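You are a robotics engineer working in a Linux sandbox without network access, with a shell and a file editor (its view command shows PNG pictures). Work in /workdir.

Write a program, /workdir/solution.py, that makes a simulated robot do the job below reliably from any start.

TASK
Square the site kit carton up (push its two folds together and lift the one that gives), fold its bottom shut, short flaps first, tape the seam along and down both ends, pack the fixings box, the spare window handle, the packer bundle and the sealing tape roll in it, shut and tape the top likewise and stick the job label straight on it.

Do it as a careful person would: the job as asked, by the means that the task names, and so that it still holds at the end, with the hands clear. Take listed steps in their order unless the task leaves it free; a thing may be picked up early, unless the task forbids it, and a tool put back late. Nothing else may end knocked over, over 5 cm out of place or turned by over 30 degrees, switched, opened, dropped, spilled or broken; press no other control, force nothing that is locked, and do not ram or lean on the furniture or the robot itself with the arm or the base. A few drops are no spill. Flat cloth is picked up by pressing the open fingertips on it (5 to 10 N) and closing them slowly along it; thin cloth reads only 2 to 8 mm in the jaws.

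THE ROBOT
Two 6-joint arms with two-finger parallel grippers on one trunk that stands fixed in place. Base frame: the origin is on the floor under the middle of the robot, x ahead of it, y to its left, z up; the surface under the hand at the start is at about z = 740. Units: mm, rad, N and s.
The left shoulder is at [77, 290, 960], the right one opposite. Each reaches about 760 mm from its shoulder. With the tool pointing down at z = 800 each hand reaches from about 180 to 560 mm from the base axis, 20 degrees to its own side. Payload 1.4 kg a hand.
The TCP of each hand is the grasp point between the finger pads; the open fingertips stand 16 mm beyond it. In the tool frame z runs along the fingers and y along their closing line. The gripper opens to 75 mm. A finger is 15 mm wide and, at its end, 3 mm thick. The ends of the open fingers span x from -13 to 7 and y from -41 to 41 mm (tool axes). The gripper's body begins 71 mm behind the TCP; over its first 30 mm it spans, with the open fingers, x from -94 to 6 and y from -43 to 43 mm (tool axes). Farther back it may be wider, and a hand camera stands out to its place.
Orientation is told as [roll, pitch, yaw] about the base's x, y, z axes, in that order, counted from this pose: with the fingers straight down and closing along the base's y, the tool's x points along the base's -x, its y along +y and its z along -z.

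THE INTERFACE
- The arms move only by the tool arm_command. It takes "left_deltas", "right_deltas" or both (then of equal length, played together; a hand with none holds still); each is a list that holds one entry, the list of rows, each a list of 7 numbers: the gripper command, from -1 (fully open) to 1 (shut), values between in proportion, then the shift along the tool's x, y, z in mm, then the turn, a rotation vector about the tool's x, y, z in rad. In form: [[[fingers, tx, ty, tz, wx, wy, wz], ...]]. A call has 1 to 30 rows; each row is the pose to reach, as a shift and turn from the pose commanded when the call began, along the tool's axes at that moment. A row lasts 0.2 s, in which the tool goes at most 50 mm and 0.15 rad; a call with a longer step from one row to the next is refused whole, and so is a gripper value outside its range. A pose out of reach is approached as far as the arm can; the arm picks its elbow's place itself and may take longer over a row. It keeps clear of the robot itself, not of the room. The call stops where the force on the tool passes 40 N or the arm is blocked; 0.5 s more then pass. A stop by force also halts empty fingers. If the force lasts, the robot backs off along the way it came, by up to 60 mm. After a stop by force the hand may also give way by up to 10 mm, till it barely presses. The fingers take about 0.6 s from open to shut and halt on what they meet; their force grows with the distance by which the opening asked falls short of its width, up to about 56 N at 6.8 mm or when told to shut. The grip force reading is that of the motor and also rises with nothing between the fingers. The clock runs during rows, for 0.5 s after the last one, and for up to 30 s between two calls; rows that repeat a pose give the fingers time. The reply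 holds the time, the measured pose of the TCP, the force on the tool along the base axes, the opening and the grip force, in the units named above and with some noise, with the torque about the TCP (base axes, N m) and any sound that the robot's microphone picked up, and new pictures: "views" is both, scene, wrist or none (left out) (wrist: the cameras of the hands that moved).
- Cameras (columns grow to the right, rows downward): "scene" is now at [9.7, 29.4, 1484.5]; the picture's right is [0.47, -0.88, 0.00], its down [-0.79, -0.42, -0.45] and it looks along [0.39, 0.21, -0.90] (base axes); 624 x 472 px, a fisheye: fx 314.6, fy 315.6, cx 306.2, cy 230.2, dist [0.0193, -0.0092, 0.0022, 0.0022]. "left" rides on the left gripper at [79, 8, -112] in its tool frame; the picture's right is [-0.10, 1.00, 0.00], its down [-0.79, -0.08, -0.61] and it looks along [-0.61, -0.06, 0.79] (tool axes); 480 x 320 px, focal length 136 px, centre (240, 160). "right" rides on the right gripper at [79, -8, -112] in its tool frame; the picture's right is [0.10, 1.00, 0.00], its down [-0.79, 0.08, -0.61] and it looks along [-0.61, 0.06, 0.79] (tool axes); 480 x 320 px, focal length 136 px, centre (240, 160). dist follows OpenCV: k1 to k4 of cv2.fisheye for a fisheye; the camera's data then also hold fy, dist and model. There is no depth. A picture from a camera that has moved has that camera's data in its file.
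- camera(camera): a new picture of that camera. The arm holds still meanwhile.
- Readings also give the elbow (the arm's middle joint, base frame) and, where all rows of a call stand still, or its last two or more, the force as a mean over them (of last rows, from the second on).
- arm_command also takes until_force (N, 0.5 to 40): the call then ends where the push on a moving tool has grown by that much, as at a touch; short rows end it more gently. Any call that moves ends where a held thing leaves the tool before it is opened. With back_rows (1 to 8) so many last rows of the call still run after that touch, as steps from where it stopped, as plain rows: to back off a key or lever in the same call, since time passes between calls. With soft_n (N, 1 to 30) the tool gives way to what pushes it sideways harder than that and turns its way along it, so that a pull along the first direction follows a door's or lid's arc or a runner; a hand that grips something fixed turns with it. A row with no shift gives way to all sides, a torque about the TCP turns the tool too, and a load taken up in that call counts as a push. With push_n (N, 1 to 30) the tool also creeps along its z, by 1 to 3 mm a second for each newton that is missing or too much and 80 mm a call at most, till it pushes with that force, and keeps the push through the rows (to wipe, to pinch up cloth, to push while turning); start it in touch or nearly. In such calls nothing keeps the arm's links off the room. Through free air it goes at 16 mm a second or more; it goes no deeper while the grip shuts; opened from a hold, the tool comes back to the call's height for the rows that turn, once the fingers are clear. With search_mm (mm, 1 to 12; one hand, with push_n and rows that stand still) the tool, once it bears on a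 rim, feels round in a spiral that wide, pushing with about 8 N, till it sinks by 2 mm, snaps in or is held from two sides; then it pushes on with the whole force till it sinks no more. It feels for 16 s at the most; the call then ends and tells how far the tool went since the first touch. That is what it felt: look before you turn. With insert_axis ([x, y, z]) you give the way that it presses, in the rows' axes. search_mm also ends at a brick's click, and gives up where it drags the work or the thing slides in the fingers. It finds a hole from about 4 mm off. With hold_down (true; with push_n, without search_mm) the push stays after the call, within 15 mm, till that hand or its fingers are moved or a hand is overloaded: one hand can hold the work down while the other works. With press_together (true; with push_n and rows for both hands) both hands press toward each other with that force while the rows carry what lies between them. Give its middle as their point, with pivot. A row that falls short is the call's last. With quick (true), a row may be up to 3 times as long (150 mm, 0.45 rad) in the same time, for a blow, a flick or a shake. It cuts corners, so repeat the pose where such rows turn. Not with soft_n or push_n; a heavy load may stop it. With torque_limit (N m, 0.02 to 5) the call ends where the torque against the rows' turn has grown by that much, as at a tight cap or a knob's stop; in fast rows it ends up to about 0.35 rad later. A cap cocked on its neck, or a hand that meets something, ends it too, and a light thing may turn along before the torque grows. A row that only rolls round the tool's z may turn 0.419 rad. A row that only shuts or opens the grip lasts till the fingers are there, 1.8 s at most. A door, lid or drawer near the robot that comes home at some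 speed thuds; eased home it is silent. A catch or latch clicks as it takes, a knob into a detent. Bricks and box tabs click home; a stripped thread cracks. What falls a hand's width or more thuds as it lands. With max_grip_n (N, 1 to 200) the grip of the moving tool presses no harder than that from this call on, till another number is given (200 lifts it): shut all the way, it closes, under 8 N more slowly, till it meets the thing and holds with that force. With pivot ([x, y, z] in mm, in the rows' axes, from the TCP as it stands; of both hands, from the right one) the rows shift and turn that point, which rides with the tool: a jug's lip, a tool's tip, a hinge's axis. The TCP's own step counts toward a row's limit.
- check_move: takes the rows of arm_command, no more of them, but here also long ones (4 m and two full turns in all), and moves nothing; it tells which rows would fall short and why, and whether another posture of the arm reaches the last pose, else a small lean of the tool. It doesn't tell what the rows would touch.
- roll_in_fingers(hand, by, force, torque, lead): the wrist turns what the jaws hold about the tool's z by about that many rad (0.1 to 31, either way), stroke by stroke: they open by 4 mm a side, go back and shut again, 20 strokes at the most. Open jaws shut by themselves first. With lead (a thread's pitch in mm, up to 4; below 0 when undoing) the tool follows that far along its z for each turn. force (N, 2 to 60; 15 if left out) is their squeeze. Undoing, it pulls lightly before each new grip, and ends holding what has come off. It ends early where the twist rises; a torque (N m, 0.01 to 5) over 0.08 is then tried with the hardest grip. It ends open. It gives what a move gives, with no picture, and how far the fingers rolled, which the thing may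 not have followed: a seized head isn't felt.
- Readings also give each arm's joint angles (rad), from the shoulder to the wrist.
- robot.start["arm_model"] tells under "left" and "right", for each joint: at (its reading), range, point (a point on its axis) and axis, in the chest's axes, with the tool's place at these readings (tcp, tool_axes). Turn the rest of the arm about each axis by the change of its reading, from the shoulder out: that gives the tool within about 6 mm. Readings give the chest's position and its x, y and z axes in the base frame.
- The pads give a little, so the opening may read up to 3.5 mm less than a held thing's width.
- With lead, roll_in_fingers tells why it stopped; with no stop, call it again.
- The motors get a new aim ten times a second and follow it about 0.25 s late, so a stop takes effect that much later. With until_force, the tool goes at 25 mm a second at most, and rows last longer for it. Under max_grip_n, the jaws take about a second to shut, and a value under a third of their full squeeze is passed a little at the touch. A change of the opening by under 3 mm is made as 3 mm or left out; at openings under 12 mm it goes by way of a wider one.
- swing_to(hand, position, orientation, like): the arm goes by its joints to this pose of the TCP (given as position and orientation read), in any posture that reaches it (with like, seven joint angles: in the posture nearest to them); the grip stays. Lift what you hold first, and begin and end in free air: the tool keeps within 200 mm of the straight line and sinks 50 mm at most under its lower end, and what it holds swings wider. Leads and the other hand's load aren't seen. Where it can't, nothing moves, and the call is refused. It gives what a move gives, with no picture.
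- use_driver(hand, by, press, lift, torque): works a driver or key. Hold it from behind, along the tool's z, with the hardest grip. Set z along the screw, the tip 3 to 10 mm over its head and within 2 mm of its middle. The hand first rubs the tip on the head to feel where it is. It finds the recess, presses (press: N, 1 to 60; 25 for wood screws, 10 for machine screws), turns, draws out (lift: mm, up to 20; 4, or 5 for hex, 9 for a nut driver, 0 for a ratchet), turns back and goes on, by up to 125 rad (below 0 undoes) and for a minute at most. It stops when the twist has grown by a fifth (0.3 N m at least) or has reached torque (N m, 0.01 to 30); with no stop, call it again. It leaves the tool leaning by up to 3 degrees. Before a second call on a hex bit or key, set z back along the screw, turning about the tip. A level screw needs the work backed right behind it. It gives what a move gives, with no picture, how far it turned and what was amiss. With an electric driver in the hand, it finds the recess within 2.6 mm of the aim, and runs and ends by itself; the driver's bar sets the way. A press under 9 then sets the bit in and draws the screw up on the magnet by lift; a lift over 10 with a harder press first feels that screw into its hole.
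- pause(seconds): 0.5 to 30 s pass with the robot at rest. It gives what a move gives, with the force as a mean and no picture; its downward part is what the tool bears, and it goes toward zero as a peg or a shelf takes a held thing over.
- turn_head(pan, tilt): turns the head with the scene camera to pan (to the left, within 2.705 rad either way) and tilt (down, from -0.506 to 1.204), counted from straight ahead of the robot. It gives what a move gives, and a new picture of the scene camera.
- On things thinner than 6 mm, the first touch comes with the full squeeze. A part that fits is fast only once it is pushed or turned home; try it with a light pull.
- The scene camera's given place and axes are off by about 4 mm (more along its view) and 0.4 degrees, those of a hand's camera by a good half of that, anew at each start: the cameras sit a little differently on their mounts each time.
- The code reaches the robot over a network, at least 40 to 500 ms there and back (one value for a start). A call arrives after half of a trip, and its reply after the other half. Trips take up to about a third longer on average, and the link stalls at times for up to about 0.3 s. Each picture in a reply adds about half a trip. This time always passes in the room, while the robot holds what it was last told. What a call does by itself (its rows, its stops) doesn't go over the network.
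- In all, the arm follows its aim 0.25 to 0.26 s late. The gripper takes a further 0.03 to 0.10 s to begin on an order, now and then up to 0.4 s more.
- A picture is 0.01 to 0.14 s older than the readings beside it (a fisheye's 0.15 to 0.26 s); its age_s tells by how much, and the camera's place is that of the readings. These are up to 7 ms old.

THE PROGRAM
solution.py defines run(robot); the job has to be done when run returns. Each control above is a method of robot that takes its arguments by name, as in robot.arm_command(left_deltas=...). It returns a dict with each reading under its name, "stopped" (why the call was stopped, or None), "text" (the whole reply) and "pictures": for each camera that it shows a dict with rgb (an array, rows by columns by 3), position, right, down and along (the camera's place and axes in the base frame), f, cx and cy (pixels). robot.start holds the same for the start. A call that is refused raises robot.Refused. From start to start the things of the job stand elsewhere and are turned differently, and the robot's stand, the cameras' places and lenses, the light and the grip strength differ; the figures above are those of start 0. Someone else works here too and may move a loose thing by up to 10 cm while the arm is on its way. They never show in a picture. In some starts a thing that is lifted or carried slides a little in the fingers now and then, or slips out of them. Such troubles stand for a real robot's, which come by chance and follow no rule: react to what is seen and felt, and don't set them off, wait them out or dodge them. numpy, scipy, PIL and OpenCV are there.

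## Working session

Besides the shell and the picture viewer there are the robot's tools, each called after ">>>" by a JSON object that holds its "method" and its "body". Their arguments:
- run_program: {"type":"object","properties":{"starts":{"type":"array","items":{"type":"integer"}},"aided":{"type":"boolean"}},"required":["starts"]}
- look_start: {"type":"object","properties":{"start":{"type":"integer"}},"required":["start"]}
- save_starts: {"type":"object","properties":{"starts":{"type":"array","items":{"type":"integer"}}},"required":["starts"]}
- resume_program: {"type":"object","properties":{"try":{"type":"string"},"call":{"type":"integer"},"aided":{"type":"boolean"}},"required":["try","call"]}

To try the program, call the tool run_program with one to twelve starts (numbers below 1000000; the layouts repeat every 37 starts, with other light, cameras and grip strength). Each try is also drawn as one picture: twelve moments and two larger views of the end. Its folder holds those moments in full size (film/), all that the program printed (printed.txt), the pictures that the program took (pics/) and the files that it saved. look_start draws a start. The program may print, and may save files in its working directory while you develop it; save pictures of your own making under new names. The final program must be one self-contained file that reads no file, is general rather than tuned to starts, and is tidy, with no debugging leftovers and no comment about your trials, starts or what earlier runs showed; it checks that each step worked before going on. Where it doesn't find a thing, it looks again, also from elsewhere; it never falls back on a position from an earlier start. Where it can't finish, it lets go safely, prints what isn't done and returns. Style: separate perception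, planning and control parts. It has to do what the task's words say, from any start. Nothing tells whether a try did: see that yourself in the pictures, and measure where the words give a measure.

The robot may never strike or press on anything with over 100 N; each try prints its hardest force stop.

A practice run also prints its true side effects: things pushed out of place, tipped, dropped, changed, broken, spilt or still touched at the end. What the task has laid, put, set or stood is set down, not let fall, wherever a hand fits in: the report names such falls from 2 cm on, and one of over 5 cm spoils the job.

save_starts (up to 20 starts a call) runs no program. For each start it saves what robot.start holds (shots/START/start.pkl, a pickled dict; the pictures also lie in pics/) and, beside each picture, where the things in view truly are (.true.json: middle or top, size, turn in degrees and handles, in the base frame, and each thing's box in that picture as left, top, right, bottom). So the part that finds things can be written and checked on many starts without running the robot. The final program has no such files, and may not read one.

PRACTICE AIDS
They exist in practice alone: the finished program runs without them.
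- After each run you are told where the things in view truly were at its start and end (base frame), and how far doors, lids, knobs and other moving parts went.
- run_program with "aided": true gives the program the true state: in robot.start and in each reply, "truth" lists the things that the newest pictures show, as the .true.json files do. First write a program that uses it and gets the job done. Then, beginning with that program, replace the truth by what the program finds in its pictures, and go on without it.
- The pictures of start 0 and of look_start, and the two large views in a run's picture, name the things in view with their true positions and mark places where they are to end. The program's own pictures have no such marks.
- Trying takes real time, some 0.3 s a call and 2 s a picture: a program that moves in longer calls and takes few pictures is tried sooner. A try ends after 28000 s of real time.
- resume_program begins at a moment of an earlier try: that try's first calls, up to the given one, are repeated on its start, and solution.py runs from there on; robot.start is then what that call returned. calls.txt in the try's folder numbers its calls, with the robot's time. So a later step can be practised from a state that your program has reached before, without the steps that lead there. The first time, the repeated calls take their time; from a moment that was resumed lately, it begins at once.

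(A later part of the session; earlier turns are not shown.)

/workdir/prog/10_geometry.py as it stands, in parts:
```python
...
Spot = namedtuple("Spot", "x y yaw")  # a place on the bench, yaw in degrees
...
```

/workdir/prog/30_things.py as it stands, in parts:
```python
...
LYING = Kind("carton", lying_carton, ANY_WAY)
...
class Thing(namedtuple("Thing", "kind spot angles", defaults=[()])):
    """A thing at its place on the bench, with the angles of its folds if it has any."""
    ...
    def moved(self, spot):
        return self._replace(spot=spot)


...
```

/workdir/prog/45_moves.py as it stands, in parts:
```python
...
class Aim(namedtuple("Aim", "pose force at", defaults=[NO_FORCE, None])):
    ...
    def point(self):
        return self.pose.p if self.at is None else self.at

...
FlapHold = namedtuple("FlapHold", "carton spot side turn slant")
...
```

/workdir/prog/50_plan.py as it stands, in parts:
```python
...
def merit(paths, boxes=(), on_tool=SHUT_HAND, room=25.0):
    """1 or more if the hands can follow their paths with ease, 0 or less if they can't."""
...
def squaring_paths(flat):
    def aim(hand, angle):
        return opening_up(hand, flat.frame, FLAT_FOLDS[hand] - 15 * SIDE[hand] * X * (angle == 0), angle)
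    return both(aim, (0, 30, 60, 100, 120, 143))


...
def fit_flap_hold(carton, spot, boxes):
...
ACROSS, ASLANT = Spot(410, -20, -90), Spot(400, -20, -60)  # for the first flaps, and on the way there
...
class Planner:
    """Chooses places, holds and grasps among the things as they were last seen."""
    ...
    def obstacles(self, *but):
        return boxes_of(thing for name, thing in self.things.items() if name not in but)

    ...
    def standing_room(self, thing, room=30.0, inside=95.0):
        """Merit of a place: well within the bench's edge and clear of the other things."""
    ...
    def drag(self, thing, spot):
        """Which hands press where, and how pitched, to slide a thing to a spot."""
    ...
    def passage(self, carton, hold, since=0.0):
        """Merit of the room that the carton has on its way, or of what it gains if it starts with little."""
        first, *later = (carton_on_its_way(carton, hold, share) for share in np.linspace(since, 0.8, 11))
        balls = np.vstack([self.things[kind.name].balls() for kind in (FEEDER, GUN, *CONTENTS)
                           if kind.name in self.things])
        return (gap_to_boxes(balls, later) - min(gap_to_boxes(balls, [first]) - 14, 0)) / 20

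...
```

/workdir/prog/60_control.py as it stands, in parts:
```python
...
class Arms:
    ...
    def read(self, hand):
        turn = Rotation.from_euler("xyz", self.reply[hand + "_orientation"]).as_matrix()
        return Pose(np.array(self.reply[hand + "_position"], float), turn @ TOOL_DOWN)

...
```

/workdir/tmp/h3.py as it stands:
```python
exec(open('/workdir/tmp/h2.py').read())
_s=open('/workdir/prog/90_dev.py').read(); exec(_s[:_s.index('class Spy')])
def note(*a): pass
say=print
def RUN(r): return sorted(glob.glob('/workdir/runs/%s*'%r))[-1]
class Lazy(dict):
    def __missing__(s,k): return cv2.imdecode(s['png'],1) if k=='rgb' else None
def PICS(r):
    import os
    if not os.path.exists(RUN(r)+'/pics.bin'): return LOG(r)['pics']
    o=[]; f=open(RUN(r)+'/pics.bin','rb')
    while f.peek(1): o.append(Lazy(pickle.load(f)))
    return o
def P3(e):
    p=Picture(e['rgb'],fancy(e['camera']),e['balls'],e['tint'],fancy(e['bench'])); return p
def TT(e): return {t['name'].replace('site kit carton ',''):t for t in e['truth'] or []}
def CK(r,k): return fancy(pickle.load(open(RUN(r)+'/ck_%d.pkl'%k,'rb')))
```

>>> {"method": "run_program", "body": {"starts": [378,382,385,395,397,398,400,401,402,403,405,406]}}

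```text
start 378: the program ran to its end; ended at 1910 s after 617 calls; force stops 0; side effects: none; picture: runs/083_start378/film.png
truly, at the start (base frame, mm): site kit carton middle [397.0, -279.0, 742.0], turned -66.0 degrees; fixings box middle [409.0, -76.0, 756.0], turned -4.0 degrees; site kit carton inside top [359.0, -296.0, 818.0], turned -66.0 degrees; spare window handle middle [449.0, 60.0, 749.0], turned 95.0 degrees; packer bundle middle [594.0, 82.0, 752.0], turned -109.0 degrees; sealing tape roll middle [363.0, 79.0, 750.0], turned -78.0 degrees; job label middle [550.0, -71.0, 815.0], turned -103.0 degrees; site kit carton left bottom flap middle [308.0, -280.0, 748.0], turned to 0.0 degrees (shut 90.0, open 0.0); site kit carton front bottom flap middle [318.0, -314.0, 742.0], turned to 0.0 degrees (shut 90.0, open 0.0); site kit carton left wall middle [383.0, -247.0, 748.0], turned to 2.0 degrees (shut 90.0, open 0.0); site kit carton back bottom flap middle [379.0, -451.0, 751.0], turned to 0.0 degrees (shut 90.0, open 0.0); site kit carton back wall middle [458.0, -416.0, 751.0], turned to 178.0 degrees (shut 90.0, open 0.0); site kit carton left top flap middle [459.0, -214.0, 748.0], turned to 0.0 degrees (shut 90.0, open 0.0); site kit carton front top flap middle [477.0, -244.0, 742.0], turned to 0.0 degrees (shut 90.0, open 0.0); site kit carton back top flap middle [537.0, -382.0, 751.0], turned to 0.0 degrees (shut 90.0, open 0.0); label feeder middle [575.0, -76.0, 777.0], turned -103.0 degrees
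truly, at the end (base frame, mm): site kit carton middle [381.0, -223.0, 742.0], turned -68.0 degrees; fixings box middle [325.0, 284.0, 756.0], turned -2.0 degrees; site kit carton inside top [342.0, -238.0, 818.0], turned -68.0 degrees; spare window handle middle [333.0, 166.0, 749.0], turned -13.0 degrees; packer bundle middle [454.0, 301.0, 752.0], turned -178.0 degrees; sealing tape roll middle [423.0, 235.0, 750.0], turned -82.0 degrees; job label middle [550.0, -71.0, 815.0], turned -103.0 degrees; site kit carton left top flap middle [445.0, -160.0, 748.0], turned to 0.2 degrees (shut 90.0, open 0.0); site kit carton left wall middle [368.0, -190.0, 748.0], turned to 2.0 degrees (shut 90.0, open 0.0); site kit carton back bottom flap middle [356.0, -394.0, 751.0], turned to 0.5 degrees (shut 90.0, open 0.0); site kit carton front top flap middle [461.0, -191.0, 742.0], turned to 0.0 degrees (shut 90.0, open 0.0); site kit carton back wall middle [436.0, -362.0, 751.0], turned to 178.0 degrees (shut 90.0, open 0.0); site kit carton left bottom flap middle [292.0, -220.0, 748.0], turned to 0.0 degrees (shut 90.0, open 0.0); site kit carton front bottom flap middle [301.0, -255.0, 742.0], turned to 0.0 degrees (shut 90.0, open 0.0); site kit carton back top flap middle [516.0, -331.0, 751.0], turned to 0.0 degrees (shut 90.0, open 0.0); label feeder middle [575.0, -76.0, 777.0], turned -103.0 degrees
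truly, parts that move: site kit carton left bottom flap turns from 90 (shut) to 0 (open) degrees: 0 at the start, 0 to 0 on the way, 0 at the end; site kit carton front bottom flap turns from 90 (shut) to 0 (open) degrees: 0 at the start, 0 to 0 on the way, 0 at the end; site kit carton left wall turns from 90 (shut) to 0 (open) degrees: 2 at the start, 2 to 2 on the way, 2 at the end; site kit carton back bottom flap turns from 90 (shut) to 0 (open) degrees: 0 at the start, 0 to 0.5 on the way, 0.5 at the end; site kit carton back wall turns from 90 (shut) to 0 (open) degrees: 178 at the start, 178 to 178 on the way, 178 at the end; site kit carton left top flap turns from 90 (shut) to 0 (open) degrees: 0 at the start, 0 to 0.2 on the way, 0.2 at the end; site kit carton front top flap turns from 90 (shut) to 0 (open) degrees: 0 at the start, 0 to 0 on the way, 0 at the end; site kit carton back top flap turns from 90 (shut) to 0 (open) degrees: 0 at the start, 0 to 0 on the way, 0 at the end
#66 TROUBLE the window handle is not in the jaws
#257 TROUBLE the carton does not stay square
#377 TROUBLE the carton does not stay square
#497 TROUBLE the carton does not stay square
#617 TROUBLE the carton does not stay square
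#617 FAILED in 2 square the carton up Trouble('the carton does not stay square')
  File "solution.py", line 3001, in attempt

start 382: the program ran to its end; ended at 2506 s after 1107 calls; force stops 1, the hardest at 40 N; side effects: none; picture: runs/083_start382/film.png
truly, at the start (base frame, mm): site kit carton middle [463.0, -283.0, 742.0], turned -80.0 degrees; fixings box middle [353.0, -49.0, 756.0], turned 21.0 degrees; site kit carton inside top [422.0, -291.0, 818.0], turned -80.0 degrees; spare window handle middle [605.0, 141.0, 749.0], turned 126.0 degrees; packer bundle middle [340.0, 84.0, 752.0], turned 73.0 degrees; sealing tape roll middle [458.0, 164.0, 750.0], turned 55.0 degrees; job label middle [617.0, -18.0, 815.0], turned -89.0 degrees; site kit carton left bottom flap middle [376.0, -264.0, 748.0], turned to 0.0 degrees (shut 90.0, open 0.0); site kit carton front bottom flap middle [378.0, -299.0, 742.0], turned to 0.0 degrees (shut 90.0, open 0.0); site kit carton left wall middle [457.0, -249.0, 748.0], turned to 2.0 degrees (shut 90.0, open 0.0); site kit carton back bottom flap middle [405.0, -446.0, 751.0], turned to 0.0 degrees (shut 90.0, open 0.0); site kit carton left top flap middle [538.0, -234.0, 748.0], turned to 0.0 degrees (shut 90.0, open 0.0); site kit carton back wall middle [490.0, -431.0, 751.0], turned to 178.0 degrees (shut 90.0, open 0.0); site kit carton front top flap middle [548.0, -268.0, 742.0], turned to 0.0 degrees (shut 90.0, open 0.0); site kit carton back top flap middle [575.0, -415.0, 751.0], turned to 0.0 degrees (shut 90.0, open 0.0); red tape gun middle [456.0, -649.0, 769.0], turned 13.0 degrees
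truly, at the end (base frame, mm): site kit carton middle [397.0, 44.0, 790.0], turned 164.0 degrees; site kit carton inside top [419.0, 118.0, 748.0], turned 164.0 degrees; sealing tape roll middle [415.0, 99.0, 789.0], turned 38.0 degrees; job label middle [430.0, 156.0, 840.0], turned -106.0 degrees; red tape gun middle [443.0, -631.0, 769.0], turned -7.0 degrees
truly, parts that move: site kit carton left bottom flap turns from 90 (shut) to 0 (open) degrees: 0 at the start, 0 to 148.4 on the way, 89.7 at the end; site kit carton front bottom flap turns from 90 (shut) to 0 (open) degrees: 0 at the start, -0.7 to 90.3 on the way, 90.1 at the end; site kit carton left wall turns from 90 (shut) to 0 (open) degrees: 2 at the start, 2 to 135 on the way, 87.5 at the end; site kit carton back bottom flap turns from 90 (shut) to 0 (open) degrees: 0 at the start, -7.6 to 90.2 on the way, 90 at the end; site kit carton left top flap turns from 90 (shut) to 0 (open) degrees: 0 at the start, -3.5 to 144.2 on the way, 89.8 at the end; site kit carton back wall turns from 90 (shut) to 0 (open) degrees: 178 at the start, 45 to 178 on the way, 90.6 at the end; site kit carton front top flap turns from 90 (shut) to 0 (open) degrees: 0 at the start, 0 to 90.3 on the way, 90.1 at the end; site kit carton back top flap turns from 90 (shut) to 0 (open) degrees: 0 at the start, 0 to 90.1 on the way, 90 at the end
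#114 TROUBLE the window handle is not in the jaws
#194 TROUBLE stopped in row 4 (right hand): the force on the tool passed its limit at 40 N (the readings are from after the stop); the commanded pose is now the measured one
#416 TROUBLE stopped in row 14 (right hand): the held thing left the tool; the commanded pose is now the measured one
#1107 ended after 18 put the tape gun back

start 385: the program ran to its end; ended at 2154 s after 972 calls; force stops 0; side effects: none; picture: runs/083_start385/film.png
truly, at the start (base frame, mm): site kit carton middle [523.0, -206.0, 742.0], turned -98.0 degrees; fixings box middle [602.0, -21.0, 756.0], turned -34.0 degrees; site kit carton inside top [482.0, -200.0, 818.0], turned -98.0 degrees; spare window handle middle [582.0, 172.0, 749.0], turned 98.0 degrees; packer bundle middle [460.0, 80.0, 752.0], turned -176.0 degrees; sealing tape roll middle [412.0, 233.0, 750.0], turned -54.0 degrees; job label middle [720.0, 67.0, 815.0], turned -84.0 degrees; site kit carton front bottom flap middle [438.0, -194.0, 742.0], turned to 0.0 degrees (shut 90.0, open 0.0); site kit carton left bottom flap middle [446.0, -160.0, 748.0], turned to 0.0 degrees (shut 90.0, open 0.0); site kit carton back bottom flap middle [417.0, -343.0, 751.0], turned to 0.0 degrees (shut 90.0, open 0.0); site kit carton left wall middle [528.0, -171.0, 748.0], turned to 2.0 degrees (shut 90.0, open 0.0); site kit carton back wall middle [502.0, -355.0, 751.0], turned to 178.0 degrees (shut 90.0, open 0.0); site kit carton left top flap middle [610.0, -183.0, 748.0], turned to 0.0 degrees (shut 90.0, open 0.0); site kit carton back top flap middle [588.0, -367.0, 751.0], turned to 0.0 degrees (shut 90.0, open 0.0)
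truly, at the end (base frame, mm): site kit carton middle [428.0, -107.0, 790.0], turned 160.0 degrees; sealing tape roll middle [451.0, -55.0, 789.0], turned -72.0 degrees; job label middle [459.0, -1.0, 840.0], turned -112.0 degrees
truly, parts that move: site kit carton front bottom flap turns from 90 (shut) to 0 (open) degrees: 0 at the start, 0 to 90.3 on the way, 90 at the end; site kit carton left bottom flap turns from 90 (shut) to 0 (open) degrees: 0 at the start, 0 to 141.9 on the way, 89.7 at the end; site kit carton back bottom flap turns from 90 (shut) to 0 (open) degrees: 0 at the start, -7.4 to 89.9 on the way, 89.8 at the end; site kit carton left wall turns from 90 (shut) to 0 (open) degrees: 2 at the start, 2 to 135 on the way, 88 at the end; site kit carton back wall turns from 90 (shut) to 0 (open) degrees: 178 at the start, 45 to 178 on the way, 90.5 at the end; site kit carton left top flap turns from 90 (shut) to 0 (open) degrees: 0 at the start, -1.6 to 144.2 on the way, 87.5 at the end; site kit carton back top flap turns from 90 (shut) to 0 (open) degrees: 0 at the start, -1.5 to 90.1 on the way, 90.1 at the end; site kit carton front top flap turns from 90 (shut) to 0 (open) degrees: 0 at the start, -1.5 to 90.3 on the way, 90 at the end
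#972 ended after 18 put the tape gun back

start 395: the program ran to its end; ended at 2477 s after 971 calls; force stops 0; side effects: none; picture: runs/083_start395/film.png
truly, at the start (base frame, mm): fixings box middle [394.0, -49.0, 756.0], turned -75.0 degrees; site kit carton inside top [388.0, -225.0, 818.0], turned -90.0 degrees; spare window handle middle [614.0, 134.0, 749.0], turned 4.0 degrees; packer bundle middle [505.0, -9.0, 752.0], turned -147.0 degrees; sealing tape roll middle [490.0, 152.0, 750.0], turned 75.0 degrees; job label middle [610.0, 30.0, 815.0], turned -90.0 degrees; site kit carton left bottom flap middle [348.0, -190.0, 748.0], turned to 0.0 degrees (shut 90.0, open 0.0); site kit carton front bottom flap middle [344.0, -225.0, 742.0], turned to 0.0 degrees (shut 90.0, open 0.0); site kit carton left wall middle [430.0, -190.0, 748.0], turned to 2.0 degrees (shut 90.0, open 0.0); site kit carton back bottom flap middle [344.0, -375.0, 751.0], turned to 0.0 degrees (shut 90.0, open 0.0); site kit carton back wall middle [430.0, -375.0, 751.0], turned to 178.0 degrees (shut 90.0, open 0.0); site kit carton left top flap middle [512.0, -190.0, 748.0], turned to 0.0 degrees (shut 90.0, open 0.0); site kit carton front top flap middle [516.0, -225.0, 742.0], turned to 0.0 degrees (shut 90.0, open 0.0); site kit carton back top flap middle [516.0, -375.0, 751.0], turned to 0.0 degrees (shut 90.0, open 0.0); label feeder middle [636.0, 30.0, 777.0], turned -90.0 degrees
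truly, at the end (base frame, mm): sealing tape roll middle [426.0, -101.0, 789.0], turned 59.0 degrees; job label middle [439.0, -46.0, 840.0], turned -110.0 degrees; red tape gun middle [451.0, -622.0, 769.0], turned -2.0 degrees
truly, parts that move: site kit carton left bottom flap turns from 90 (shut) to 0 (open) degrees: 0 at the start, 0 to 150 on the way, 89.7 at the end; site kit carton front bottom flap turns from 90 (shut) to 0 (open) degrees: 0 at the start, 0 to 90.3 on the way, 90 at the end; site kit carton left wall turns from 90 (shut) to 0 (open) degrees: 2 at the start, 2 to 134.9 on the way, 87.4 at the end; site kit carton back bottom flap turns from 90 (shut) to 0 (open) degrees: 0 at the start, -6.6 to 89.9 on the way, 89.9 at the end; site kit carton back wall turns from 90 (shut) to 0 (open) degrees: 178 at the start, 45.1 to 178 on the way, 90.5 at the end; site kit carton left top flap turns from 90 (shut) to 0 (open) degrees: 0 at the start, -1.8 to 144.2 on the way, 87.5 at the end; site kit carton front top flap turns from 90 (shut) to 0 (open) degrees: 0 at the start, 0 to 90.3 on the way, 90 at the end; site kit carton back top flap turns from 90 (shut) to 0 (open) degrees: 0 at the start, -0.4 to 89.5 on the way, 89.4 at the end
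#64 TROUBLE stopped in row 2 (left hand): the held thing left the tool; the commanded pose is now the measured one
#971 ended after 18 put the tape gun back

start 397: the program ran to its end; ended at 2248 s after 991 calls; force stops 0; side effects: none; picture: runs/083_start397/film.png
truly, at the start (base frame, mm): site kit carton middle [430.0, -275.0, 742.0], turned -90.0 degrees; fixings box middle [316.0, -111.0, 756.0], turned -159.0 degrees; site kit carton inside top [388.0, -275.0, 818.0], turned -90.0 degrees; spare window handle middle [496.0, -62.0, 749.0], turned -76.0 degrees; packer bundle middle [561.0, 93.0, 752.0], turned -19.0 degrees; sealing tape roll middle [442.0, 109.0, 750.0], turned -108.0 degrees; job label middle [610.0, -20.0, 815.0], turned -90.0 degrees; site kit carton front bottom flap middle [344.0, -275.0, 742.0], turned to 0.0 degrees (shut 90.0, open 0.0); site kit carton left bottom flap middle [348.0, -240.0, 748.0], turned to 0.0 degrees (shut 90.0, open 0.0); site kit carton left wall middle [430.0, -240.0, 748.0], turned to 2.0 degrees (shut 90.0, open 0.0); site kit carton back bottom flap middle [344.0, -425.0, 751.0], turned to 0.0 degrees (shut 90.0, open 0.0); site kit carton back wall middle [430.0, -425.0, 751.0], turned to 178.0 degrees (shut 90.0, open 0.0); site kit carton left top flap middle [512.0, -240.0, 748.0], turned to 0.0 degrees (shut 90.0, open 0.0); site kit carton front top flap middle [516.0, -275.0, 742.0], turned to 0.0 degrees (shut 90.0, open 0.0); site kit carton back top flap middle [516.0, -425.0, 751.0], turned to 0.0 degrees (shut 90.0, open 0.0); label feeder middle [636.0, -20.0, 777.0], turned -90.0 degrees
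truly, at the end (base frame, mm): site kit carton middle [402.0, 42.0, 790.0], turned 162.0 degrees; site kit carton inside top [427.0, 115.0, 748.0], turned 162.0 degrees; sealing tape roll middle [426.0, 92.0, 789.0], turned -124.0 degrees; job label middle [437.0, 152.0, 840.0], turned -109.0 degrees; red tape gun middle [459.0, -677.0, 769.0], turned 5.0 degrees
truly, parts that move: site kit carton front bottom flap turns from 90 (shut) to 0 (open) degrees: 0 at the start, -1.5 to 90.3 on the way, 90 at the end; site kit carton left bottom flap turns from 90 (shut) to 0 (open) degrees: 0 at the start, 0 to 147 on the way, 89.7 at the end; site kit carton left wall turns from 90 (shut) to 0 (open) degrees: 2 at the start, 2 to 135 on the way, 88.1 at the end; site kit carton back bottom flap turns from 90 (shut) to 0 (open) degrees: 0 at the start, -8.2 to 90.3 on the way, 90 at the end; site kit carton back wall turns from 90 (shut) to 0 (open) degrees: 178 at the start, 45 to 178 on the way, 90.6 at the end; site kit carton left top flap turns from 90 (shut) to 0 (open) degrees: 0 at the start, -2.2 to 142.4 on the way, 89.8 at the end; site kit carton front top flap turns from 90 (shut) to 0 (open) degrees: 0 at the start, 0 to 90.3 on the way, 90.1 at the end; site kit carton back top flap turns from 90 (shut) to 0 (open) degrees: 0 at the start, -0.3 to 90.2 on the way, 90.1 at the end
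#93 TROUBLE stopped in row 5 (left hand): the held thing left the tool; the commanded pose is now the measured one
#991 ended after 18 put the tape gun back

start 398: the program ran to its end; ended at 1653 s after 496 calls; force stops 0; side effects: none; picture: runs/083_start398/film.png
truly, at the start (base frame, mm): fixings box middle [412.0, -11.0, 756.0], turned 13.0 degrees; site kit carton inside top [431.0, -185.0, 818.0], turned -128.0 degrees; spare window handle middle [592.0, 187.0, 749.0], turned 28.0 degrees; packer bundle middle [449.0, 184.0, 752.0], turned 68.0 degrees; sealing tape roll middle [348.0, 73.0, 750.0], turned -93.0 degrees; job label middle [580.0, 21.0, 815.0], turned -94.0 degrees; site kit carton back bottom flap middle [303.0, -276.0, 751.0], turned to 0.0 degrees (shut 90.0, open 0.0); site kit carton front bottom flap middle [396.0, -158.0, 742.0], turned to 0.0 degrees (shut 90.0, open 0.0); site kit carton left bottom flap middle [421.0, -133.0, 748.0], turned to 0.0 degrees (shut 90.0, open 0.0); site kit carton back wall middle [371.0, -329.0, 751.0], turned to 178.0 degrees (shut 90.0, open 0.0); site kit carton left wall middle [485.0, -184.0, 748.0], turned to 2.0 degrees (shut 90.0, open 0.0); site kit carton back top flap middle [439.0, -382.0, 751.0], turned to 0.0 degrees (shut 90.0, open 0.0); site kit carton left top flap middle [550.0, -235.0, 748.0], turned to 0.0 degrees (shut 90.0, open 0.0)
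truly, at the end (base frame, mm): fixings box middle [323.0, 331.0, 756.0], turned 3.0 degrees; site kit carton inside top [284.0, 135.0, 818.0], turned -86.0 degrees; spare window handle middle [457.0, 348.0, 749.0], turned 2.0 degrees; packer bundle middle [325.0, 266.0, 752.0], turned -177.0 degrees; sealing tape roll middle [417.0, 280.0, 750.0], turned -98.0 degrees; job label middle [580.0, 21.0, 817.0], turned -94.0 degrees; site kit carton back wall middle [332.0, 42.0, 861.0], turned to 129.8 degrees (shut 90.0, open 0.0); site kit carton right wall middle [336.0, -21.0, 800.0], turned to 50.2 degrees (shut 90.0, open 0.0); site kit carton left wall middle [322.0, 201.0, 803.0], turned to 50.2 degrees (shut 90.0, open 0.0); site kit carton back bottom flap middle [246.0, 36.0, 861.0], turned to 0.0 degrees (shut 90.0, open 0.0); site kit carton back top flap middle [418.0, 48.0, 861.0], turned to 0.4 degrees (shut 90.0, open 0.0); site kit carton left bottom flap middle [239.0, 195.0, 802.0], turned to 0.4 degrees (shut 90.0, open 0.0); site kit carton right bottom flap middle [254.0, -27.0, 800.0], turned to -0.0 degrees (shut 90.0, open 0.0); site kit carton right top flap middle [419.0, -16.0, 800.0], turned to -0.0 degrees (shut 90.0, open 0.0); site kit carton left top flap middle [404.0, 206.0, 802.0], turned to 1.3 degrees (shut 90.0, open 0.0); site kit carton front bottom flap middle [240.0, 132.0, 742.0], turned to 0.6 degrees (shut 90.0, open 0.0)
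truly, parts that move: site kit carton back bottom flap turns from 90 (shut) to 0 (open) degrees: 0 at the start, 0 to 0 on the way, 0 at the end; site kit carton front bottom flap turns from 90 (shut) to 0 (open) degrees: 0 at the start, 0 to 0.7 on the way, 0.6 at the end; site kit carton left bottom flap turns from 90 (shut) to 0 (open) degrees: 0 at the start, 0 to 0.4 on the way, 0.4 at the end; site kit carton back wall turns from 90 (shut) to 0 (open) degrees: 178 at the start, 45 to 178 on the way, 129.8 at the end; site kit carton left wall turns from 90 (shut) to 0 (open) degrees: 2 at the start, 2 to 135 on the way, 50.2 at the end; site kit carton back top flap turns from 90 (shut) to 0 (open) degrees: 0 at the start, 0 to 0.4 on the way, 0.4 at the end; site kit carton left top flap turns from 90 (shut) to 0 (open) degrees: 0 at the start, 0 to 1.4 on the way, 1.3 at the end; site kit carton front top flap turns from 90 (shut) to 0 (open) degrees: 0 at the start, 0 to 0 on the way, 0 at the end
#64 TROUBLE the window handle is not in the jaws
#251 TROUBLE the carton does not stay square
#371 TROUBLE the carton does not stay square
#468 TROUBLE the carton has been moved
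#496 TROUBLE the carton has been moved
#496 FAILED in 2 square the carton up Trouble('the carton has been moved')
  File "solution.py", line 3001, in attempt

start 400: the program ran to its end; ended at 2442 s after 1135 calls; force stops 0; side effects: none; picture: runs/083_start400/film.png
truly, at the start (base frame, mm): fixings box middle [410.0, 75.0, 756.0], turned -6.0 degrees; site kit carton inside top [508.0, -74.0, 818.0], turned -116.0 degrees; spare window handle middle [502.0, 243.0, 749.0], turned 173.0 degrees; packer bundle middle [427.0, 175.0, 752.0], turned -3.0 degrees; sealing tape roll middle [541.0, 153.0, 750.0], turned 43.0 degrees; job label middle [690.0, 173.0, 815.0], turned -94.0 degrees; site kit carton back bottom flap middle [403.0, -190.0, 751.0], turned to 0.0 degrees (shut 90.0, open 0.0); site kit carton front bottom flap middle [468.0, -55.0, 742.0], turned to 0.0 degrees (shut 90.0, open 0.0); site kit carton left bottom flap middle [487.0, -25.0, 748.0], turned to 0.0 degrees (shut 90.0, open 0.0); site kit carton back wall middle [481.0, -227.0, 751.0], turned to 178.0 degrees (shut 90.0, open 0.0); site kit carton left wall middle [561.0, -61.0, 748.0], turned to 2.0 degrees (shut 90.0, open 0.0); site kit carton back top flap middle [559.0, -265.0, 751.0], turned to 0.0 degrees (shut 90.0, open 0.0); site kit carton left top flap middle [635.0, -96.0, 748.0], turned to 0.0 degrees (shut 90.0, open 0.0)
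truly, at the end (base frame, mm): site kit carton middle [412.0, -117.0, 790.0], turned 164.0 degrees; sealing tape roll middle [435.0, -64.0, 789.0], turned -53.0 degrees; job label middle [441.0, -12.0, 840.0], turned -106.0 degrees
truly, parts that move: site kit carton back bottom flap turns from 90 (shut) to 0 (open) degrees: 0 at the start, -6.5 to 90.3 on the way, 90.1 at the end; site kit carton front bottom flap turns from 90 (shut) to 0 (open) degrees: 0 at the start, -1.5 to 90.3 on the way, 90.1 at the end; site kit carton left bottom flap turns from 90 (shut) to 0 (open) degrees: 0 at the start, 0 to 146.8 on the way, 89.7 at the end; site kit carton back wall turns from 90 (shut) to 0 (open) degrees: 178 at the start, 45 to 178 on the way, 90.5 at the end; site kit carton left wall turns from 90 (shut) to 0 (open) degrees: 2 at the start, 2 to 135 on the way, 87.6 at the end; site kit carton back top flap turns from 90 (shut) to 0 (open) degrees: 0 at the start, 0 to 90.3 on the way, 90.2 at the end; site kit carton left top flap turns from 90 (shut) to 0 (open) degrees: 0 at the start, -0.3 to 144 on the way, 87.3 at the end; site kit carton right wall turns from 90 (shut) to 0 (open) degrees: 2 at the start, 2 to 90 on the way, 89.5 at the end
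#471 TROUBLE the tape is not cut
#1135 ended after 18 put the tape gun back

start 401: the program ran to its end; ended at 1770 s after 580 calls; force stops 0; side effects: none; picture: runs/083_start401/film.png
truly, at the start (base frame, mm): fixings box middle [289.0, 47.0, 756.0], turned -141.0 degrees; site kit carton inside top [387.0, -312.0, 818.0], turned 7.0 degrees; spare window handle middle [406.0, 17.0, 749.0], turned -105.0 degrees; packer bundle middle [365.0, 251.0, 752.0], turned -37.0 degrees; sealing tape roll middle [484.0, 147.0, 750.0], turned -176.0 degrees; job label middle [545.0, 13.0, 815.0], turned -91.0 degrees; site kit carton left top flap middle [338.0, -192.0, 748.0], turned to 0.0 degrees (shut 90.0, open 0.0); site kit carton left wall middle [348.0, -274.0, 748.0], turned to 2.0 degrees (shut 90.0, open 0.0); site kit carton front top flap middle [373.0, -184.0, 742.0], turned to 0.0 degrees (shut 90.0, open 0.0); site kit carton left bottom flap middle [357.0, -356.0, 748.0], turned to 0.0 degrees (shut 90.0, open 0.0); site kit carton front bottom flap middle [392.0, -356.0, 742.0], turned to 0.0 degrees (shut 90.0, open 0.0); site kit carton back top flap middle [522.0, -167.0, 751.0], turned to 0.0 degrees (shut 90.0, open 0.0); site kit carton back wall middle [531.0, -253.0, 751.0], turned to 178.0 degrees (shut 90.0, open 0.0); site kit carton back bottom flap middle [541.0, -339.0, 751.0], turned to 0.0 degrees (shut 90.0, open 0.0); red tape gun middle [474.0, -513.0, 769.0], turned 22.0 degrees; label feeder middle [571.0, 13.0, 777.0], turned -91.0 degrees
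truly, at the end (base frame, mm): fixings box middle [408.0, 335.0, 756.0], turned -176.0 degrees; site kit carton inside top [322.0, -91.0, 818.0], turned -70.0 degrees; spare window handle middle [286.0, 222.0, 749.0], turned -12.0 degrees; packer bundle middle [365.0, 251.0, 752.0], turned -37.0 degrees; sealing tape roll middle [502.0, 285.0, 750.0], turned -176.0 degrees; job label middle [545.0, 13.0, 815.0], turned -91.0 degrees; site kit carton left wall middle [350.0, -44.0, 748.0], turned to 2.0 degrees (shut 90.0, open 0.0); site kit carton right bottom flap middle [347.0, -279.0, 744.0], turned to -0.0 degrees (shut 90.0, open 0.0); site kit carton left top flap middle [427.0, -16.0, 748.0], turned to 0.3 degrees (shut 90.0, open 0.0); site kit carton back bottom flap middle [331.0, -247.0, 751.0], turned to 0.4 degrees (shut 90.0, open 0.0); site kit carton back wall middle [412.0, -218.0, 751.0], turned to 178.0 degrees (shut 90.0, open 0.0); site kit carton front top flap middle [443.0, -47.0, 742.0], turned to 0.0 degrees (shut 90.0, open 0.0); site kit carton left bottom flap middle [272.0, -72.0, 748.0], turned to 0.0 degrees (shut 90.0, open 0.0); site kit carton front bottom flap middle [280.0, -106.0, 742.0], turned to 0.0 degrees (shut 90.0, open 0.0); site kit carton right top flap middle [502.0, -223.0, 744.0], turned to -0.0 degrees (shut 90.0, open 0.0); site kit carton back top flap middle [493.0, -188.0, 751.0], turned to 0.0 degrees (shut 90.0, open 0.0)
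truly, parts that move: site kit carton left top flap turns from 90 (shut) to 0 (open) degrees: 0 at the start, 0 to 0.5 on the way, 0.3 at the end; site kit carton left wall turns from 90 (shut) to 0 (open) degrees: 2 at the start, 2 to 2 on the way, 2 at the end; site kit carton front top flap turns from 90 (shut) to 0 (open) degrees: 0 at the start, 0 to 0 on the way, 0 at the end; site kit carton left bottom flap turns from 90 (shut) to 0 (open) degrees: 0 at the start, 0 to 0 on the way, 0 at the end; site kit carton front bottom flap turns from 90 (shut) to 0 (open) degrees: 0 at the start, 0 to 0 on the way, 0 at the end; site kit carton back top flap turns from 90 (shut) to 0 (open) degrees: 0 at the start, 0 to 0 on the way, 0 at the end; site kit carton back wall turns from 90 (shut) to 0 (open) degrees: 178 at the start, 178 to 178 on the way, 178 at the end; site kit carton back bottom flap turns from 90 (shut) to 0 (open) degrees: 0 at the start, 0 to 0.6 on the way, 0.4 at the end
#220 TROUBLE the carton does not stay square
#340 TROUBLE the carton does not stay square
#460 TROUBLE the carton does not stay square
#580 TROUBLE the carton does not stay square
#580 FAILED in 2 square the carton up Trouble('the carton does not stay square')
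  File "solution.py", line 3001, in attempt

start 402: the program ran to its end; ended at 2220 s after 982 calls; force stops 0; side effects: none; picture: runs/083_start402/film.png
truly, at the start (base frame, mm): site kit carton middle [480.0, -275.0, 742.0], turned -90.0 degrees; fixings box middle [364.0, -96.0, 756.0], turned -55.0 degrees; site kit carton inside top [438.0, -275.0, 818.0], turned -90.0 degrees; spare window handle middle [568.0, 81.0, 749.0], turned -89.0 degrees; packer bundle middle [670.0, -123.0, 752.0], turned 2.0 degrees; sealing tape roll middle [416.0, 151.0, 750.0], turned 18.0 degrees; job label middle [660.0, -20.0, 815.0], turned -90.0 degrees; site kit carton front bottom flap middle [394.0, -275.0, 742.0], turned to 0.0 degrees (shut 90.0, open 0.0); site kit carton left bottom flap middle [398.0, -240.0, 748.0], turned to 0.0 degrees (shut 90.0, open 0.0); site kit carton back bottom flap middle [394.0, -425.0, 751.0], turned to 0.0 degrees (shut 90.0, open 0.0); site kit carton left wall middle [480.0, -240.0, 748.0], turned to 2.0 degrees (shut 90.0, open 0.0); site kit carton back wall middle [480.0, -425.0, 751.0], turned to 178.0 degrees (shut 90.0, open 0.0); site kit carton left top flap middle [562.0, -240.0, 748.0], turned to 0.0 degrees (shut 90.0, open 0.0); site kit carton front top flap middle [566.0, -275.0, 742.0], turned to 0.0 degrees (shut 90.0, open 0.0); site kit carton back top flap middle [566.0, -425.0, 751.0], turned to 0.0 degrees (shut 90.0, open 0.0)
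truly, at the end (base frame, mm): site kit carton middle [417.0, -128.0, 790.0], turned 156.0 degrees; fixings box middle [433.0, -77.0, 763.0], turned -21.0 degrees; sealing tape roll middle [443.0, -73.0, 789.0], turned -11.0 degrees; job label middle [462.0, -27.0, 840.0], turned -115.0 degrees
truly, parts that move: site kit carton front bottom flap turns from 90 (shut) to 0 (open) degrees: 0 at the start, -1.7 to 90.3 on the way, 90.1 at the end; site kit carton left bottom flap turns from 90 (shut) to 0 (open) degrees: 0 at the start, 0 to 148 on the way, 89.7 at the end; site kit carton back bottom flap turns from 90 (shut) to 0 (open) degrees: 0 at the start, -7.5 to 90 on the way, 90 at the end; site kit carton left wall turns from 90 (shut) to 0 (open) degrees: 2 at the start, 2 to 135 on the way, 87.5 at the end; site kit carton back wall turns from 90 (shut) to 0 (open) degrees: 178 at the start, 45 to 178 on the way, 90.4 at the end; site kit carton left top flap turns from 90 (shut) to 0 (open) degrees: 0 at the start, 0 to 141.4 on the way, 89.7 at the end; site kit carton front top flap turns from 90 (shut) to 0 (open) degrees: 0 at the start, -0.2 to 90.3 on the way, 90 at the end; site kit carton back top flap turns from 90 (shut) to 0 (open) degrees: 0 at the start, -0.2 to 89.8 on the way, 89.8 at the end
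#112 TROUBLE stopped in row 5 (left hand): the held thing left the tool; the commanded pose is now the measured one
#982 ended after 18 put the tape gun back

start 403: the program ran to its end; ended at 2504 s after 1003 calls; force stops 0; side effects: none; picture: runs/083_start403/film.png
truly, at the start (base frame, mm): fixings box middle [427.0, -51.0, 756.0], turned 178.0 degrees; site kit carton inside top [523.0, -228.0, 818.0], turned -125.0 degrees; spare window handle middle [541.0, 84.0, 749.0], turned 176.0 degrees; packer bundle middle [570.0, 174.0, 752.0], turned -31.0 degrees; sealing tape roll middle [413.0, 70.0, 750.0], turned 38.0 degrees; job label middle [686.0, 85.0, 815.0], turned -93.0 degrees; site kit carton back bottom flap middle [402.0, -326.0, 751.0], turned to 0.0 degrees (shut 90.0, open 0.0); site kit carton front bottom flap middle [487.0, -203.0, 742.0], turned to 0.0 degrees (shut 90.0, open 0.0); site kit carton left bottom flap middle [510.0, -176.0, 748.0], turned to 0.0 degrees (shut 90.0, open 0.0); site kit carton back wall middle [473.0, -375.0, 751.0], turned to 178.0 degrees (shut 90.0, open 0.0); site kit carton left wall middle [578.0, -223.0, 748.0], turned to 2.0 degrees (shut 90.0, open 0.0); site kit carton back top flap middle [544.0, -424.0, 751.0], turned to 0.0 degrees (shut 90.0, open 0.0); site kit carton left top flap middle [646.0, -270.0, 748.0], turned to 0.0 degrees (shut 90.0, open 0.0)
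truly, at the end (base frame, mm): site kit carton middle [424.0, -117.0, 790.0], turned 159.0 degrees; sealing tape roll middle [450.0, -67.0, 789.0], turned 23.0 degrees; job label middle [464.0, -16.0, 840.0], turned -111.0 degrees
truly, parts that move: site kit carton back bottom flap turns from 90 (shut) to 0 (open) degrees: 0 at the start, -7.1 to 90.3 on the way, 90 at the end; site kit carton front bottom flap turns from 90 (shut) to 0 (open) degrees: 0 at the start, 0 to 90.3 on the way, 90 at the end; site kit carton left bottom flap turns from 90 (shut) to 0 (open) degrees: 0 at the start, 0 to 144.4 on the way, 89.7 at the end; site kit carton back wall turns from 90 (shut) to 0 (open) degrees: 178 at the start, 45 to 178 on the way, 89.6 at the end; site kit carton left wall turns from 90 (shut) to 0 (open) degrees: 2 at the start, 2 to 135 on the way, 88.5 at the end; site kit carton back top flap turns from 90 (shut) to 0 (open) degrees: 0 at the start, -0.6 to 90.2 on the way, 90.2 at the end; site kit carton left top flap turns from 90 (shut) to 0 (open) degrees: 0 at the start, -0.1 to 133.9 on the way, 89.9 at the end; site kit carton right bottom flap turns from 90 (shut) to 0 (open) degrees: -0 at the start, -0 to 148.5 on the way, 89.7 at the end
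#161 TROUBLE stopped in row 4 (left hand): the arm was blocked; the commanded pose is now the measured one
#1003 ended after 18 put the tape gun back

start 405: the program ran to its end; ended at 2470 s after 1022 calls; force stops 0; side effects: none; picture: runs/083_start405/film.png
truly, at the start (base frame, mm): site kit carton middle [472.0, -229.0, 742.0], turned -84.0 degrees; fixings box middle [257.0, -43.0, 756.0], turned 49.0 degrees; site kit carton inside top [430.0, -234.0, 818.0], turned -84.0 degrees; spare window handle middle [475.0, 5.0, 749.0], turned -101.0 degrees; packer bundle middle [390.0, 11.0, 752.0], turned -75.0 degrees; sealing tape roll middle [311.0, 131.0, 750.0], turned 166.0 degrees; job label middle [599.0, 43.0, 815.0], turned -57.0 degrees; site kit carton left bottom flap middle [387.0, -203.0, 748.0], turned to 0.0 degrees (shut 90.0, open 0.0); site kit carton front bottom flap middle [386.0, -238.0, 742.0], turned to 0.0 degrees (shut 90.0, open 0.0); site kit carton left wall middle [469.0, -195.0, 748.0], turned to 2.0 degrees (shut 90.0, open 0.0); site kit carton back bottom flap middle [401.0, -387.0, 751.0], turned to 0.0 degrees (shut 90.0, open 0.0); site kit carton left top flap middle [551.0, -186.0, 748.0], turned to 0.0 degrees (shut 90.0, open 0.0); site kit carton back wall middle [487.0, -379.0, 751.0], turned to 178.0 degrees (shut 90.0, open 0.0); site kit carton back top flap middle [573.0, -370.0, 751.0], turned to 0.0 degrees (shut 90.0, open 0.0); red tape gun middle [391.0, -570.0, 769.0], turned 5.0 degrees; label feeder middle [621.0, 57.0, 777.0], turned -57.0 degrees
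truly, at the end (base frame, mm): site kit carton middle [396.0, -232.0, 790.0], turned 157.0 degrees; sealing tape roll middle [424.0, -183.0, 789.0], turned 144.0 degrees; job label middle [443.0, -131.0, 840.0], turned -116.0 degrees; red tape gun middle [391.0, -575.0, 769.0], turned 5.0 degrees
truly, parts that move: site kit carton left bottom flap turns from 90 (shut) to 0 (open) degrees: 0 at the start, 0 to 148.7 on the way, 89.7 at the end; site kit carton front bottom flap turns from 90 (shut) to 0 (open) degrees: 0 at the start, -0.1 to 90.3 on the way, 90 at the end; site kit carton left wall turns from 90 (shut) to 0 (open) degrees: 2 at the start, 2 to 135 on the way, 87.5 at the end; site kit carton back bottom flap turns from 90 (shut) to 0 (open) degrees: 0 at the start, -6.7 to 90 on the way, 90 at the end; site kit carton left top flap turns from 90 (shut) to 0 (open) degrees: 0 at the start, -1.8 to 142.5 on the way, 89.7 at the end; site kit carton back wall turns from 90 (shut) to 0 (open) degrees: 178 at the start, 45 to 178 on the way, 90.6 at the end; site kit carton back top flap turns from 90 (shut) to 0 (open) degrees: 0 at the start, -0.8 to 90.3 on the way, 89.8 at the end; site kit carton front top flap turns from 90 (shut) to 0 (open) degrees: 0 at the start, 0 to 90.3 on the way, 90 at the end
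#1022 ended after 18 put the tape gun back

start 406: the program ran to its end; ended at 2214 s after 940 calls; force stops 0; side effects: none; picture: runs/083_start406/film.png
truly, at the start (base frame, mm): fixings box middle [395.0, 102.0, 756.0], turned -2.0 degrees; site kit carton inside top [389.0, -84.0, 818.0], turned -75.0 degrees; spare window handle middle [598.0, 130.0, 749.0], turned -104.0 degrees; packer bundle middle [472.0, 272.0, 752.0], turned -78.0 degrees; sealing tape roll middle [393.0, 210.0, 750.0], turned -118.0 degrees; job label middle [702.0, 170.0, 815.0], turned -82.0 degrees; site kit carton left bottom flap middle [341.0, -60.0, 748.0], turned to 0.0 degrees (shut 90.0, open 0.0); site kit carton front bottom flap middle [346.0, -95.0, 742.0], turned to 0.0 degrees (shut 90.0, open 0.0); site kit carton left wall middle [421.0, -39.0, 748.0], turned to 2.0 degrees (shut 90.0, open 0.0); site kit carton back bottom flap middle [385.0, -240.0, 751.0], turned to 0.0 degrees (shut 90.0, open 0.0); site kit carton back wall middle [468.0, -218.0, 751.0], turned to 178.0 degrees (shut 90.0, open 0.0); site kit carton left top flap middle [500.0, -18.0, 748.0], turned to 0.0 degrees (shut 90.0, open 0.0); site kit carton back top flap middle [551.0, -196.0, 751.0], turned to 0.0 degrees (shut 90.0, open 0.0)
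truly, at the end (base frame, mm): site kit carton middle [404.0, 14.0, 790.0], turned 156.0 degrees; fixings box middle [421.0, 62.0, 763.0], turned -22.0 degrees; sealing tape roll middle [429.0, 67.0, 789.0], turned -140.0 degrees; job label middle [423.0, 54.0, 840.0], turned -112.0 degrees
truly, parts that move: site kit carton left bottom flap turns from 90 (shut) to 0 (open) degrees: 0 at the start, 0 to 151.1 on the way, 89.7 at the end; site kit carton front bottom flap turns from 90 (shut) to 0 (open) degrees: 0 at the start, -1.3 to 90.4 on the way, 90.1 at the end; site kit carton left wall turns from 90 (shut) to 0 (open) degrees: 2 at the start, 2 to 135 on the way, 87.4 at the end; site kit carton back bottom flap turns from 90 (shut) to 0 (open) degrees: 0 at the start, -8.2 to 90.4 on the way, 90.1 at the end; site kit carton back wall turns from 90 (shut) to 0 (open) degrees: 178 at the start, 45 to 178 on the way, 90.6 at the end; site kit carton left top flap turns from 90 (shut) to 0 (open) degrees: 0 at the start, 0 to 144.2 on the way, 89.8 at the end; site kit carton back top flap turns from 90 (shut) to 0 (open) degrees: 0 at the start, -0.4 to 90.3 on the way, 90.1 at the end; site kit carton front top flap turns from 90 (shut) to 0 (open) degrees: 0 at the start, -1.1 to 90.3 on the way, 90.1 at the end
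#940 ended after 18 put the tape gun back
```

```bash
cd /workdir; for r in 378 401 398; do echo $r; grep -h " look \[\|folds\|TROUBLE" runs/083_start$r/notes.txt | awk -F'[# ]' '$2>=125 && $2<=330' | sed "s/.*\(^#[0-9]*\) look.*'cart', \(\[[^]]*\]\).*/\1 \2/; s/\.0//g" | cut -c1-34 | tr '\n' ' '; echo; done; grep -n "def squaring_spot" -A28 prog/50_plan.py | cut -d- -f2-
```

```text
378
#141 [395, -281, -67] #142 [395, -281, -67] #160 [381, -234, -69] #177 [379, -231, -69] #194 [379, -229, -69] #211 [378, -228, -69] #228 [378, -227, -69] #245 [378, -227, -69] #257 TROUBLE the carton does not s #263 [378, -226, -69] #280 [378, -226, -69] #297 [378, -226, -69] #314 [378, -226, -69] 
401
#140 [355, -75, -68] #157 [355, -75, -68] #174 [355, -74, -69] #191 [355, -74, -69] #208 [355, -74, -69] #220 TROUBLE the carton does not s #226 [355, -74, -69] #243 [356, -74, -70] #260 [357, -74, -70] #277 [357, -73, -70] #294 [357, -73, -70] #311 [358, -73, -70] #328 [357, -73, -70] 
398
#138 [474, -203, -127] #139 [474, -203, -127] #157 [384, -194, -102] #163 folds {'left': array([-103.4, #174 [390, -147, -99] #191 [423, -124, -105] #207 [413, -91, -104] #223 [411, -58, -105] #239 [407, -28, -105] #251 TROUBLE the carton does not s #256 [400, 2, -102] #273 [392, 31, -99] #290 [389, 54, -98] #307 [382, 64, -96] #324 [380, 72, -95] 
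414:    def squaring_spot(self, lying):
        """Where the carton can be squared, if it isn't yet, and then stood up, or a stop on the way there."""
        def merits(there):
            if not is_square(there):
                ends = np.array([point(there.frame, *FLAT_FOLDS[hand] - 25 * SIDE[hand] * X) for hand in SIDE])
                yield -overhang(self.bench, ends).max() / 10
                yield merit(squaring_paths(there), boxes, room=15)
                yield self.standing_room(there._replace(angles=(125.0,)), 10)
            tube = there._replace(angles=(90.0,))
            if is_flat(there):
                tube = tube.moved(Spot(*point(there.frame, -SQUARING_SLIDE, 0, 0)[:2], there.spot.yaw))
                yield self.passage(tube, FlapHold(tube, ACROSS._replace(x=xs[0]), 1, 0, 0))
            yield fit_flap_hold(tube, ASLANT, boxes).merit * (1 + 2 * is_square(there))
            if there is not lying:
                yield self.drag(lying, there.spot).merit

        boxes = self.obstacles("carton")
        xs = [x for x in (355, 365, *range(380, 520, 20)) if x >= self.front + 55][:6]
        yaws = [lying.spot.yaw + wrap(yaw - lying.spot.yaw) for yaw in (-70, -80, -90, -100, -110)]
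        spots = self.grid(xs, range(-225, 1, 25), yaws, lying.spot)
        if not is_flat(lying) and choose([lying], merits).option:
            return lying.spot  # dragging would skew it
        with contextlib.suppress(Trouble):
            return self.spot_for(lying, merits, spots)
        return choose(spots, lambda stop: [self.drag(lying, stop).merit]).option_or("no place suits the carton")

    def drag(self, thing, spot):
        """Which hands press where, and how pitched, to slide a thing to a spot."""
        def path(press):
```

```bash
cd /workdir && cat > tmp/sq2.py <<'E'
exec(open('/workdir/tmp/h3.py').read())
def state(r,k=2):
    ck=CK(r,k); j=ck['job']; return Planner(j['bench'],dict(j['things']))
def show(P,c,xs,ys,yaws):
    boxes=P.obstacles('carton'); x0=max(355,int(P.front)+55)
    for yaw in yaws:
      for x in xs:
        o=''
        for y in ys:
            t=c.moved(Spot(x,y,yaw)); tube=Thing(LYING,Spot(*point(t.frame,-42,0,0)[:2],yaw),(90.,))
            m=[merit(squaring_paths(t),boxes,room=15),P.standing_room(t._replace(angles=(125.,)),10),P.passage(tube,FlapHold(tube,ACROSS._replace(x=x0),1,0,0)),fit_flap_hold(tube,ASLANT,boxes).merit]
            m.append(P.drag(c,t.spot).merit)
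            o+=' | %d '%y+' '.join('%4.1f'%np.clip(v,-9,9) for v in m)
        print(yaw,x,o)
if __name__=='__main__':
  for r,s in (('378',(378,-227,-69)),('401',(355,-74,-69)),('398',(384,-194,-102))):
    P=state('083_start'+r,1); c=P.things['carton'].moved(Spot(*s)); P.things['carton']=c
    print(r,'front %.0f'%P.front,np.round(P.things['label feeder'].spot),np.round(P.things['tape gun'].spot),'squaring/room/passage/hold/drag')
    show(P,c,(355,380),(-150,-190,-225,-260),(-70,-85,-100))
E
ls runs/083_start378/*.pkl; python3 tmp/sq2.py
```

```text
runs/083_start378/ck_0.pkl
runs/083_start378/ck_1.pkl
runs/083_start378/log.pkl
378 front 259 [549. -73. -13.] [ 499. -683.   34.] squaring/room/passage/hold/drag
-70 355  | -150 -1.2  0.7 -1.0  0.0  3.7 | -190 -1.2  0.7 -0.4  0.0  3.7 | -225 -1.2  0.7  0.1  0.0  3.7 | -260 -1.2  0.7  0.7  0.0  2.9
-70 380  | -150  0.4 -0.6 -1.1  0.9  0.0 | -190  0.4  0.8 -1.2  0.9  3.7 | -225  0.4  1.2 -0.9  0.7  3.7 | -260  0.4  1.2 -0.4  0.0  1.7
-85 355  | -150  2.3  0.9 -1.2  0.2  3.8 | -190  3.0  0.9 -1.1  0.2  3.8 | -225  2.9  0.9 -1.0  0.2  3.8 | -260  2.2  0.9 -0.4  0.2  2.7
-85 380  | -150  3.8 -1.3 -1.1  1.2  0.0 | -190  3.6 -1.0 -1.1  1.2  0.0 | -225  3.1 -0.7 -1.0  1.2  0.0 | -260  2.8 -0.3  0.1  1.2  1.3
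-100 355  | -150  0.4 -0.3 -1.1  1.1  0.0 | -190  2.0 -1.0 -0.8  1.1  0.0 | -225  1.7 -1.6  0.4  1.1  3.6 | -260  1.2 -1.7  0.2  1.1  2.7
-100 380  | -150  1.6 -2.8 -1.0  1.1  0.0 | -190  0.6 -3.5  0.2  1.1  0.0 | -225  0.1 -4.1 -0.3  1.1  3.7 | -260 -0.5 -2.3  0.6  1.1  1.3
401 front 208 [542.  18.  -1.] [ 473. -506.   22.] squaring/room/passage/hold/drag
-70 355  | -150 -1.2  1.7  0.1  0.0  3.8 | -190 -1.6  1.7  0.7  0.0  3.3 | -225 -1.9  1.7  1.2  0.0  0.0 | -260 -1.6  1.7  2.3  0.0  0.0
-70 380  | -150 -0.4  2.0 -0.9  0.9  3.8 | -190 -1.9  2.1 -0.3  0.9  1.9 | -225 -1.9  2.1  0.3  0.7  0.0 | -260 -1.9  2.1  1.9  0.0  0.0
-85 355  | -150  0.6  1.8 -1.1  0.2  3.8 | -190  0.2  1.9  0.1  0.2  0.0 | -225  0.5  1.9  1.8  0.2  0.0 | -260 -0.9  1.9  2.6  0.2  0.0
-85 380  | -150 -0.1 -0.7 -0.6  1.2  3.8 | -190 -1.0 -0.4  0.4  1.2  0.0 | -225 -0.5 -0.1  1.1  1.2  0.0 | -260 -1.2  2.3  2.3  1.2  0.0
-100 355  | -150  0.4 -2.5  0.2  1.1  3.0 | -190  0.9 -0.7  1.2  1.1  0.0 | -225  0.9  1.1  2.2  1.1  0.0 | -260  0.0  2.1  2.8  1.1  0.0
-100 380  | -150 -0.7 -5.0  0.2  1.1  0.0 | -190 -0.7 -1.7  1.0  1.1  0.0 | -225  0.2  0.7  1.9  1.1  0.0 | -260 -0.3  2.5  2.6  1.1  0.0
398 front 272 [589.  30.  -4.] [ 485. -614.   33.] squaring/room/passage/hold/drag
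-70 355  | -150 -1.2  0.5  2.2  0.0  1.1 | -190 -1.2  0.5  2.8  0.0  1.1 | -225 -1.2  0.5  3.3  0.0  1.1 | -260 -1.2  0.5  4.1  0.0  3.7
-70 380  | -150  0.4  1.0  1.2  0.9  1.1 | -190  0.4  1.0  1.8  0.9  1.1 | -225  0.4  1.0  2.3  0.7  3.8 | -260 -1.0  1.0  3.4  0.0  3.1
-85 355  | -150  2.3  0.7  1.0  0.2  2.5 | -190  3.0  0.7  1.5  0.2  2.5 | -225  1.9  0.7  2.9  0.2  2.2 | -260  0.8  0.7  4.4  0.2  3.7
-85 380  | -150  3.8  1.2 -0.1  1.2  2.5 | -190  2.6  1.2  0.9  1.2  2.5 | -225  1.5  1.2  2.6  1.2  3.8 | -260  0.2  1.2  4.0  1.2  3.1
-100 355  | -150  0.4  0.9  1.0  1.1  3.3 | -190  2.0  0.9  2.8  1.1  3.3 | -225  3.3  0.9  3.9  1.1  2.5 | -260  3.0  0.9  4.6  1.1  3.7
-100 380  | -150  2.0 -0.3  0.5  1.1  3.3 | -190  2.1  1.1  2.1  1.1  3.3 | -225  2.0  1.4  3.6  1.1  1.2 | -260  1.8  1.4  4.3  1.1  3.4
```

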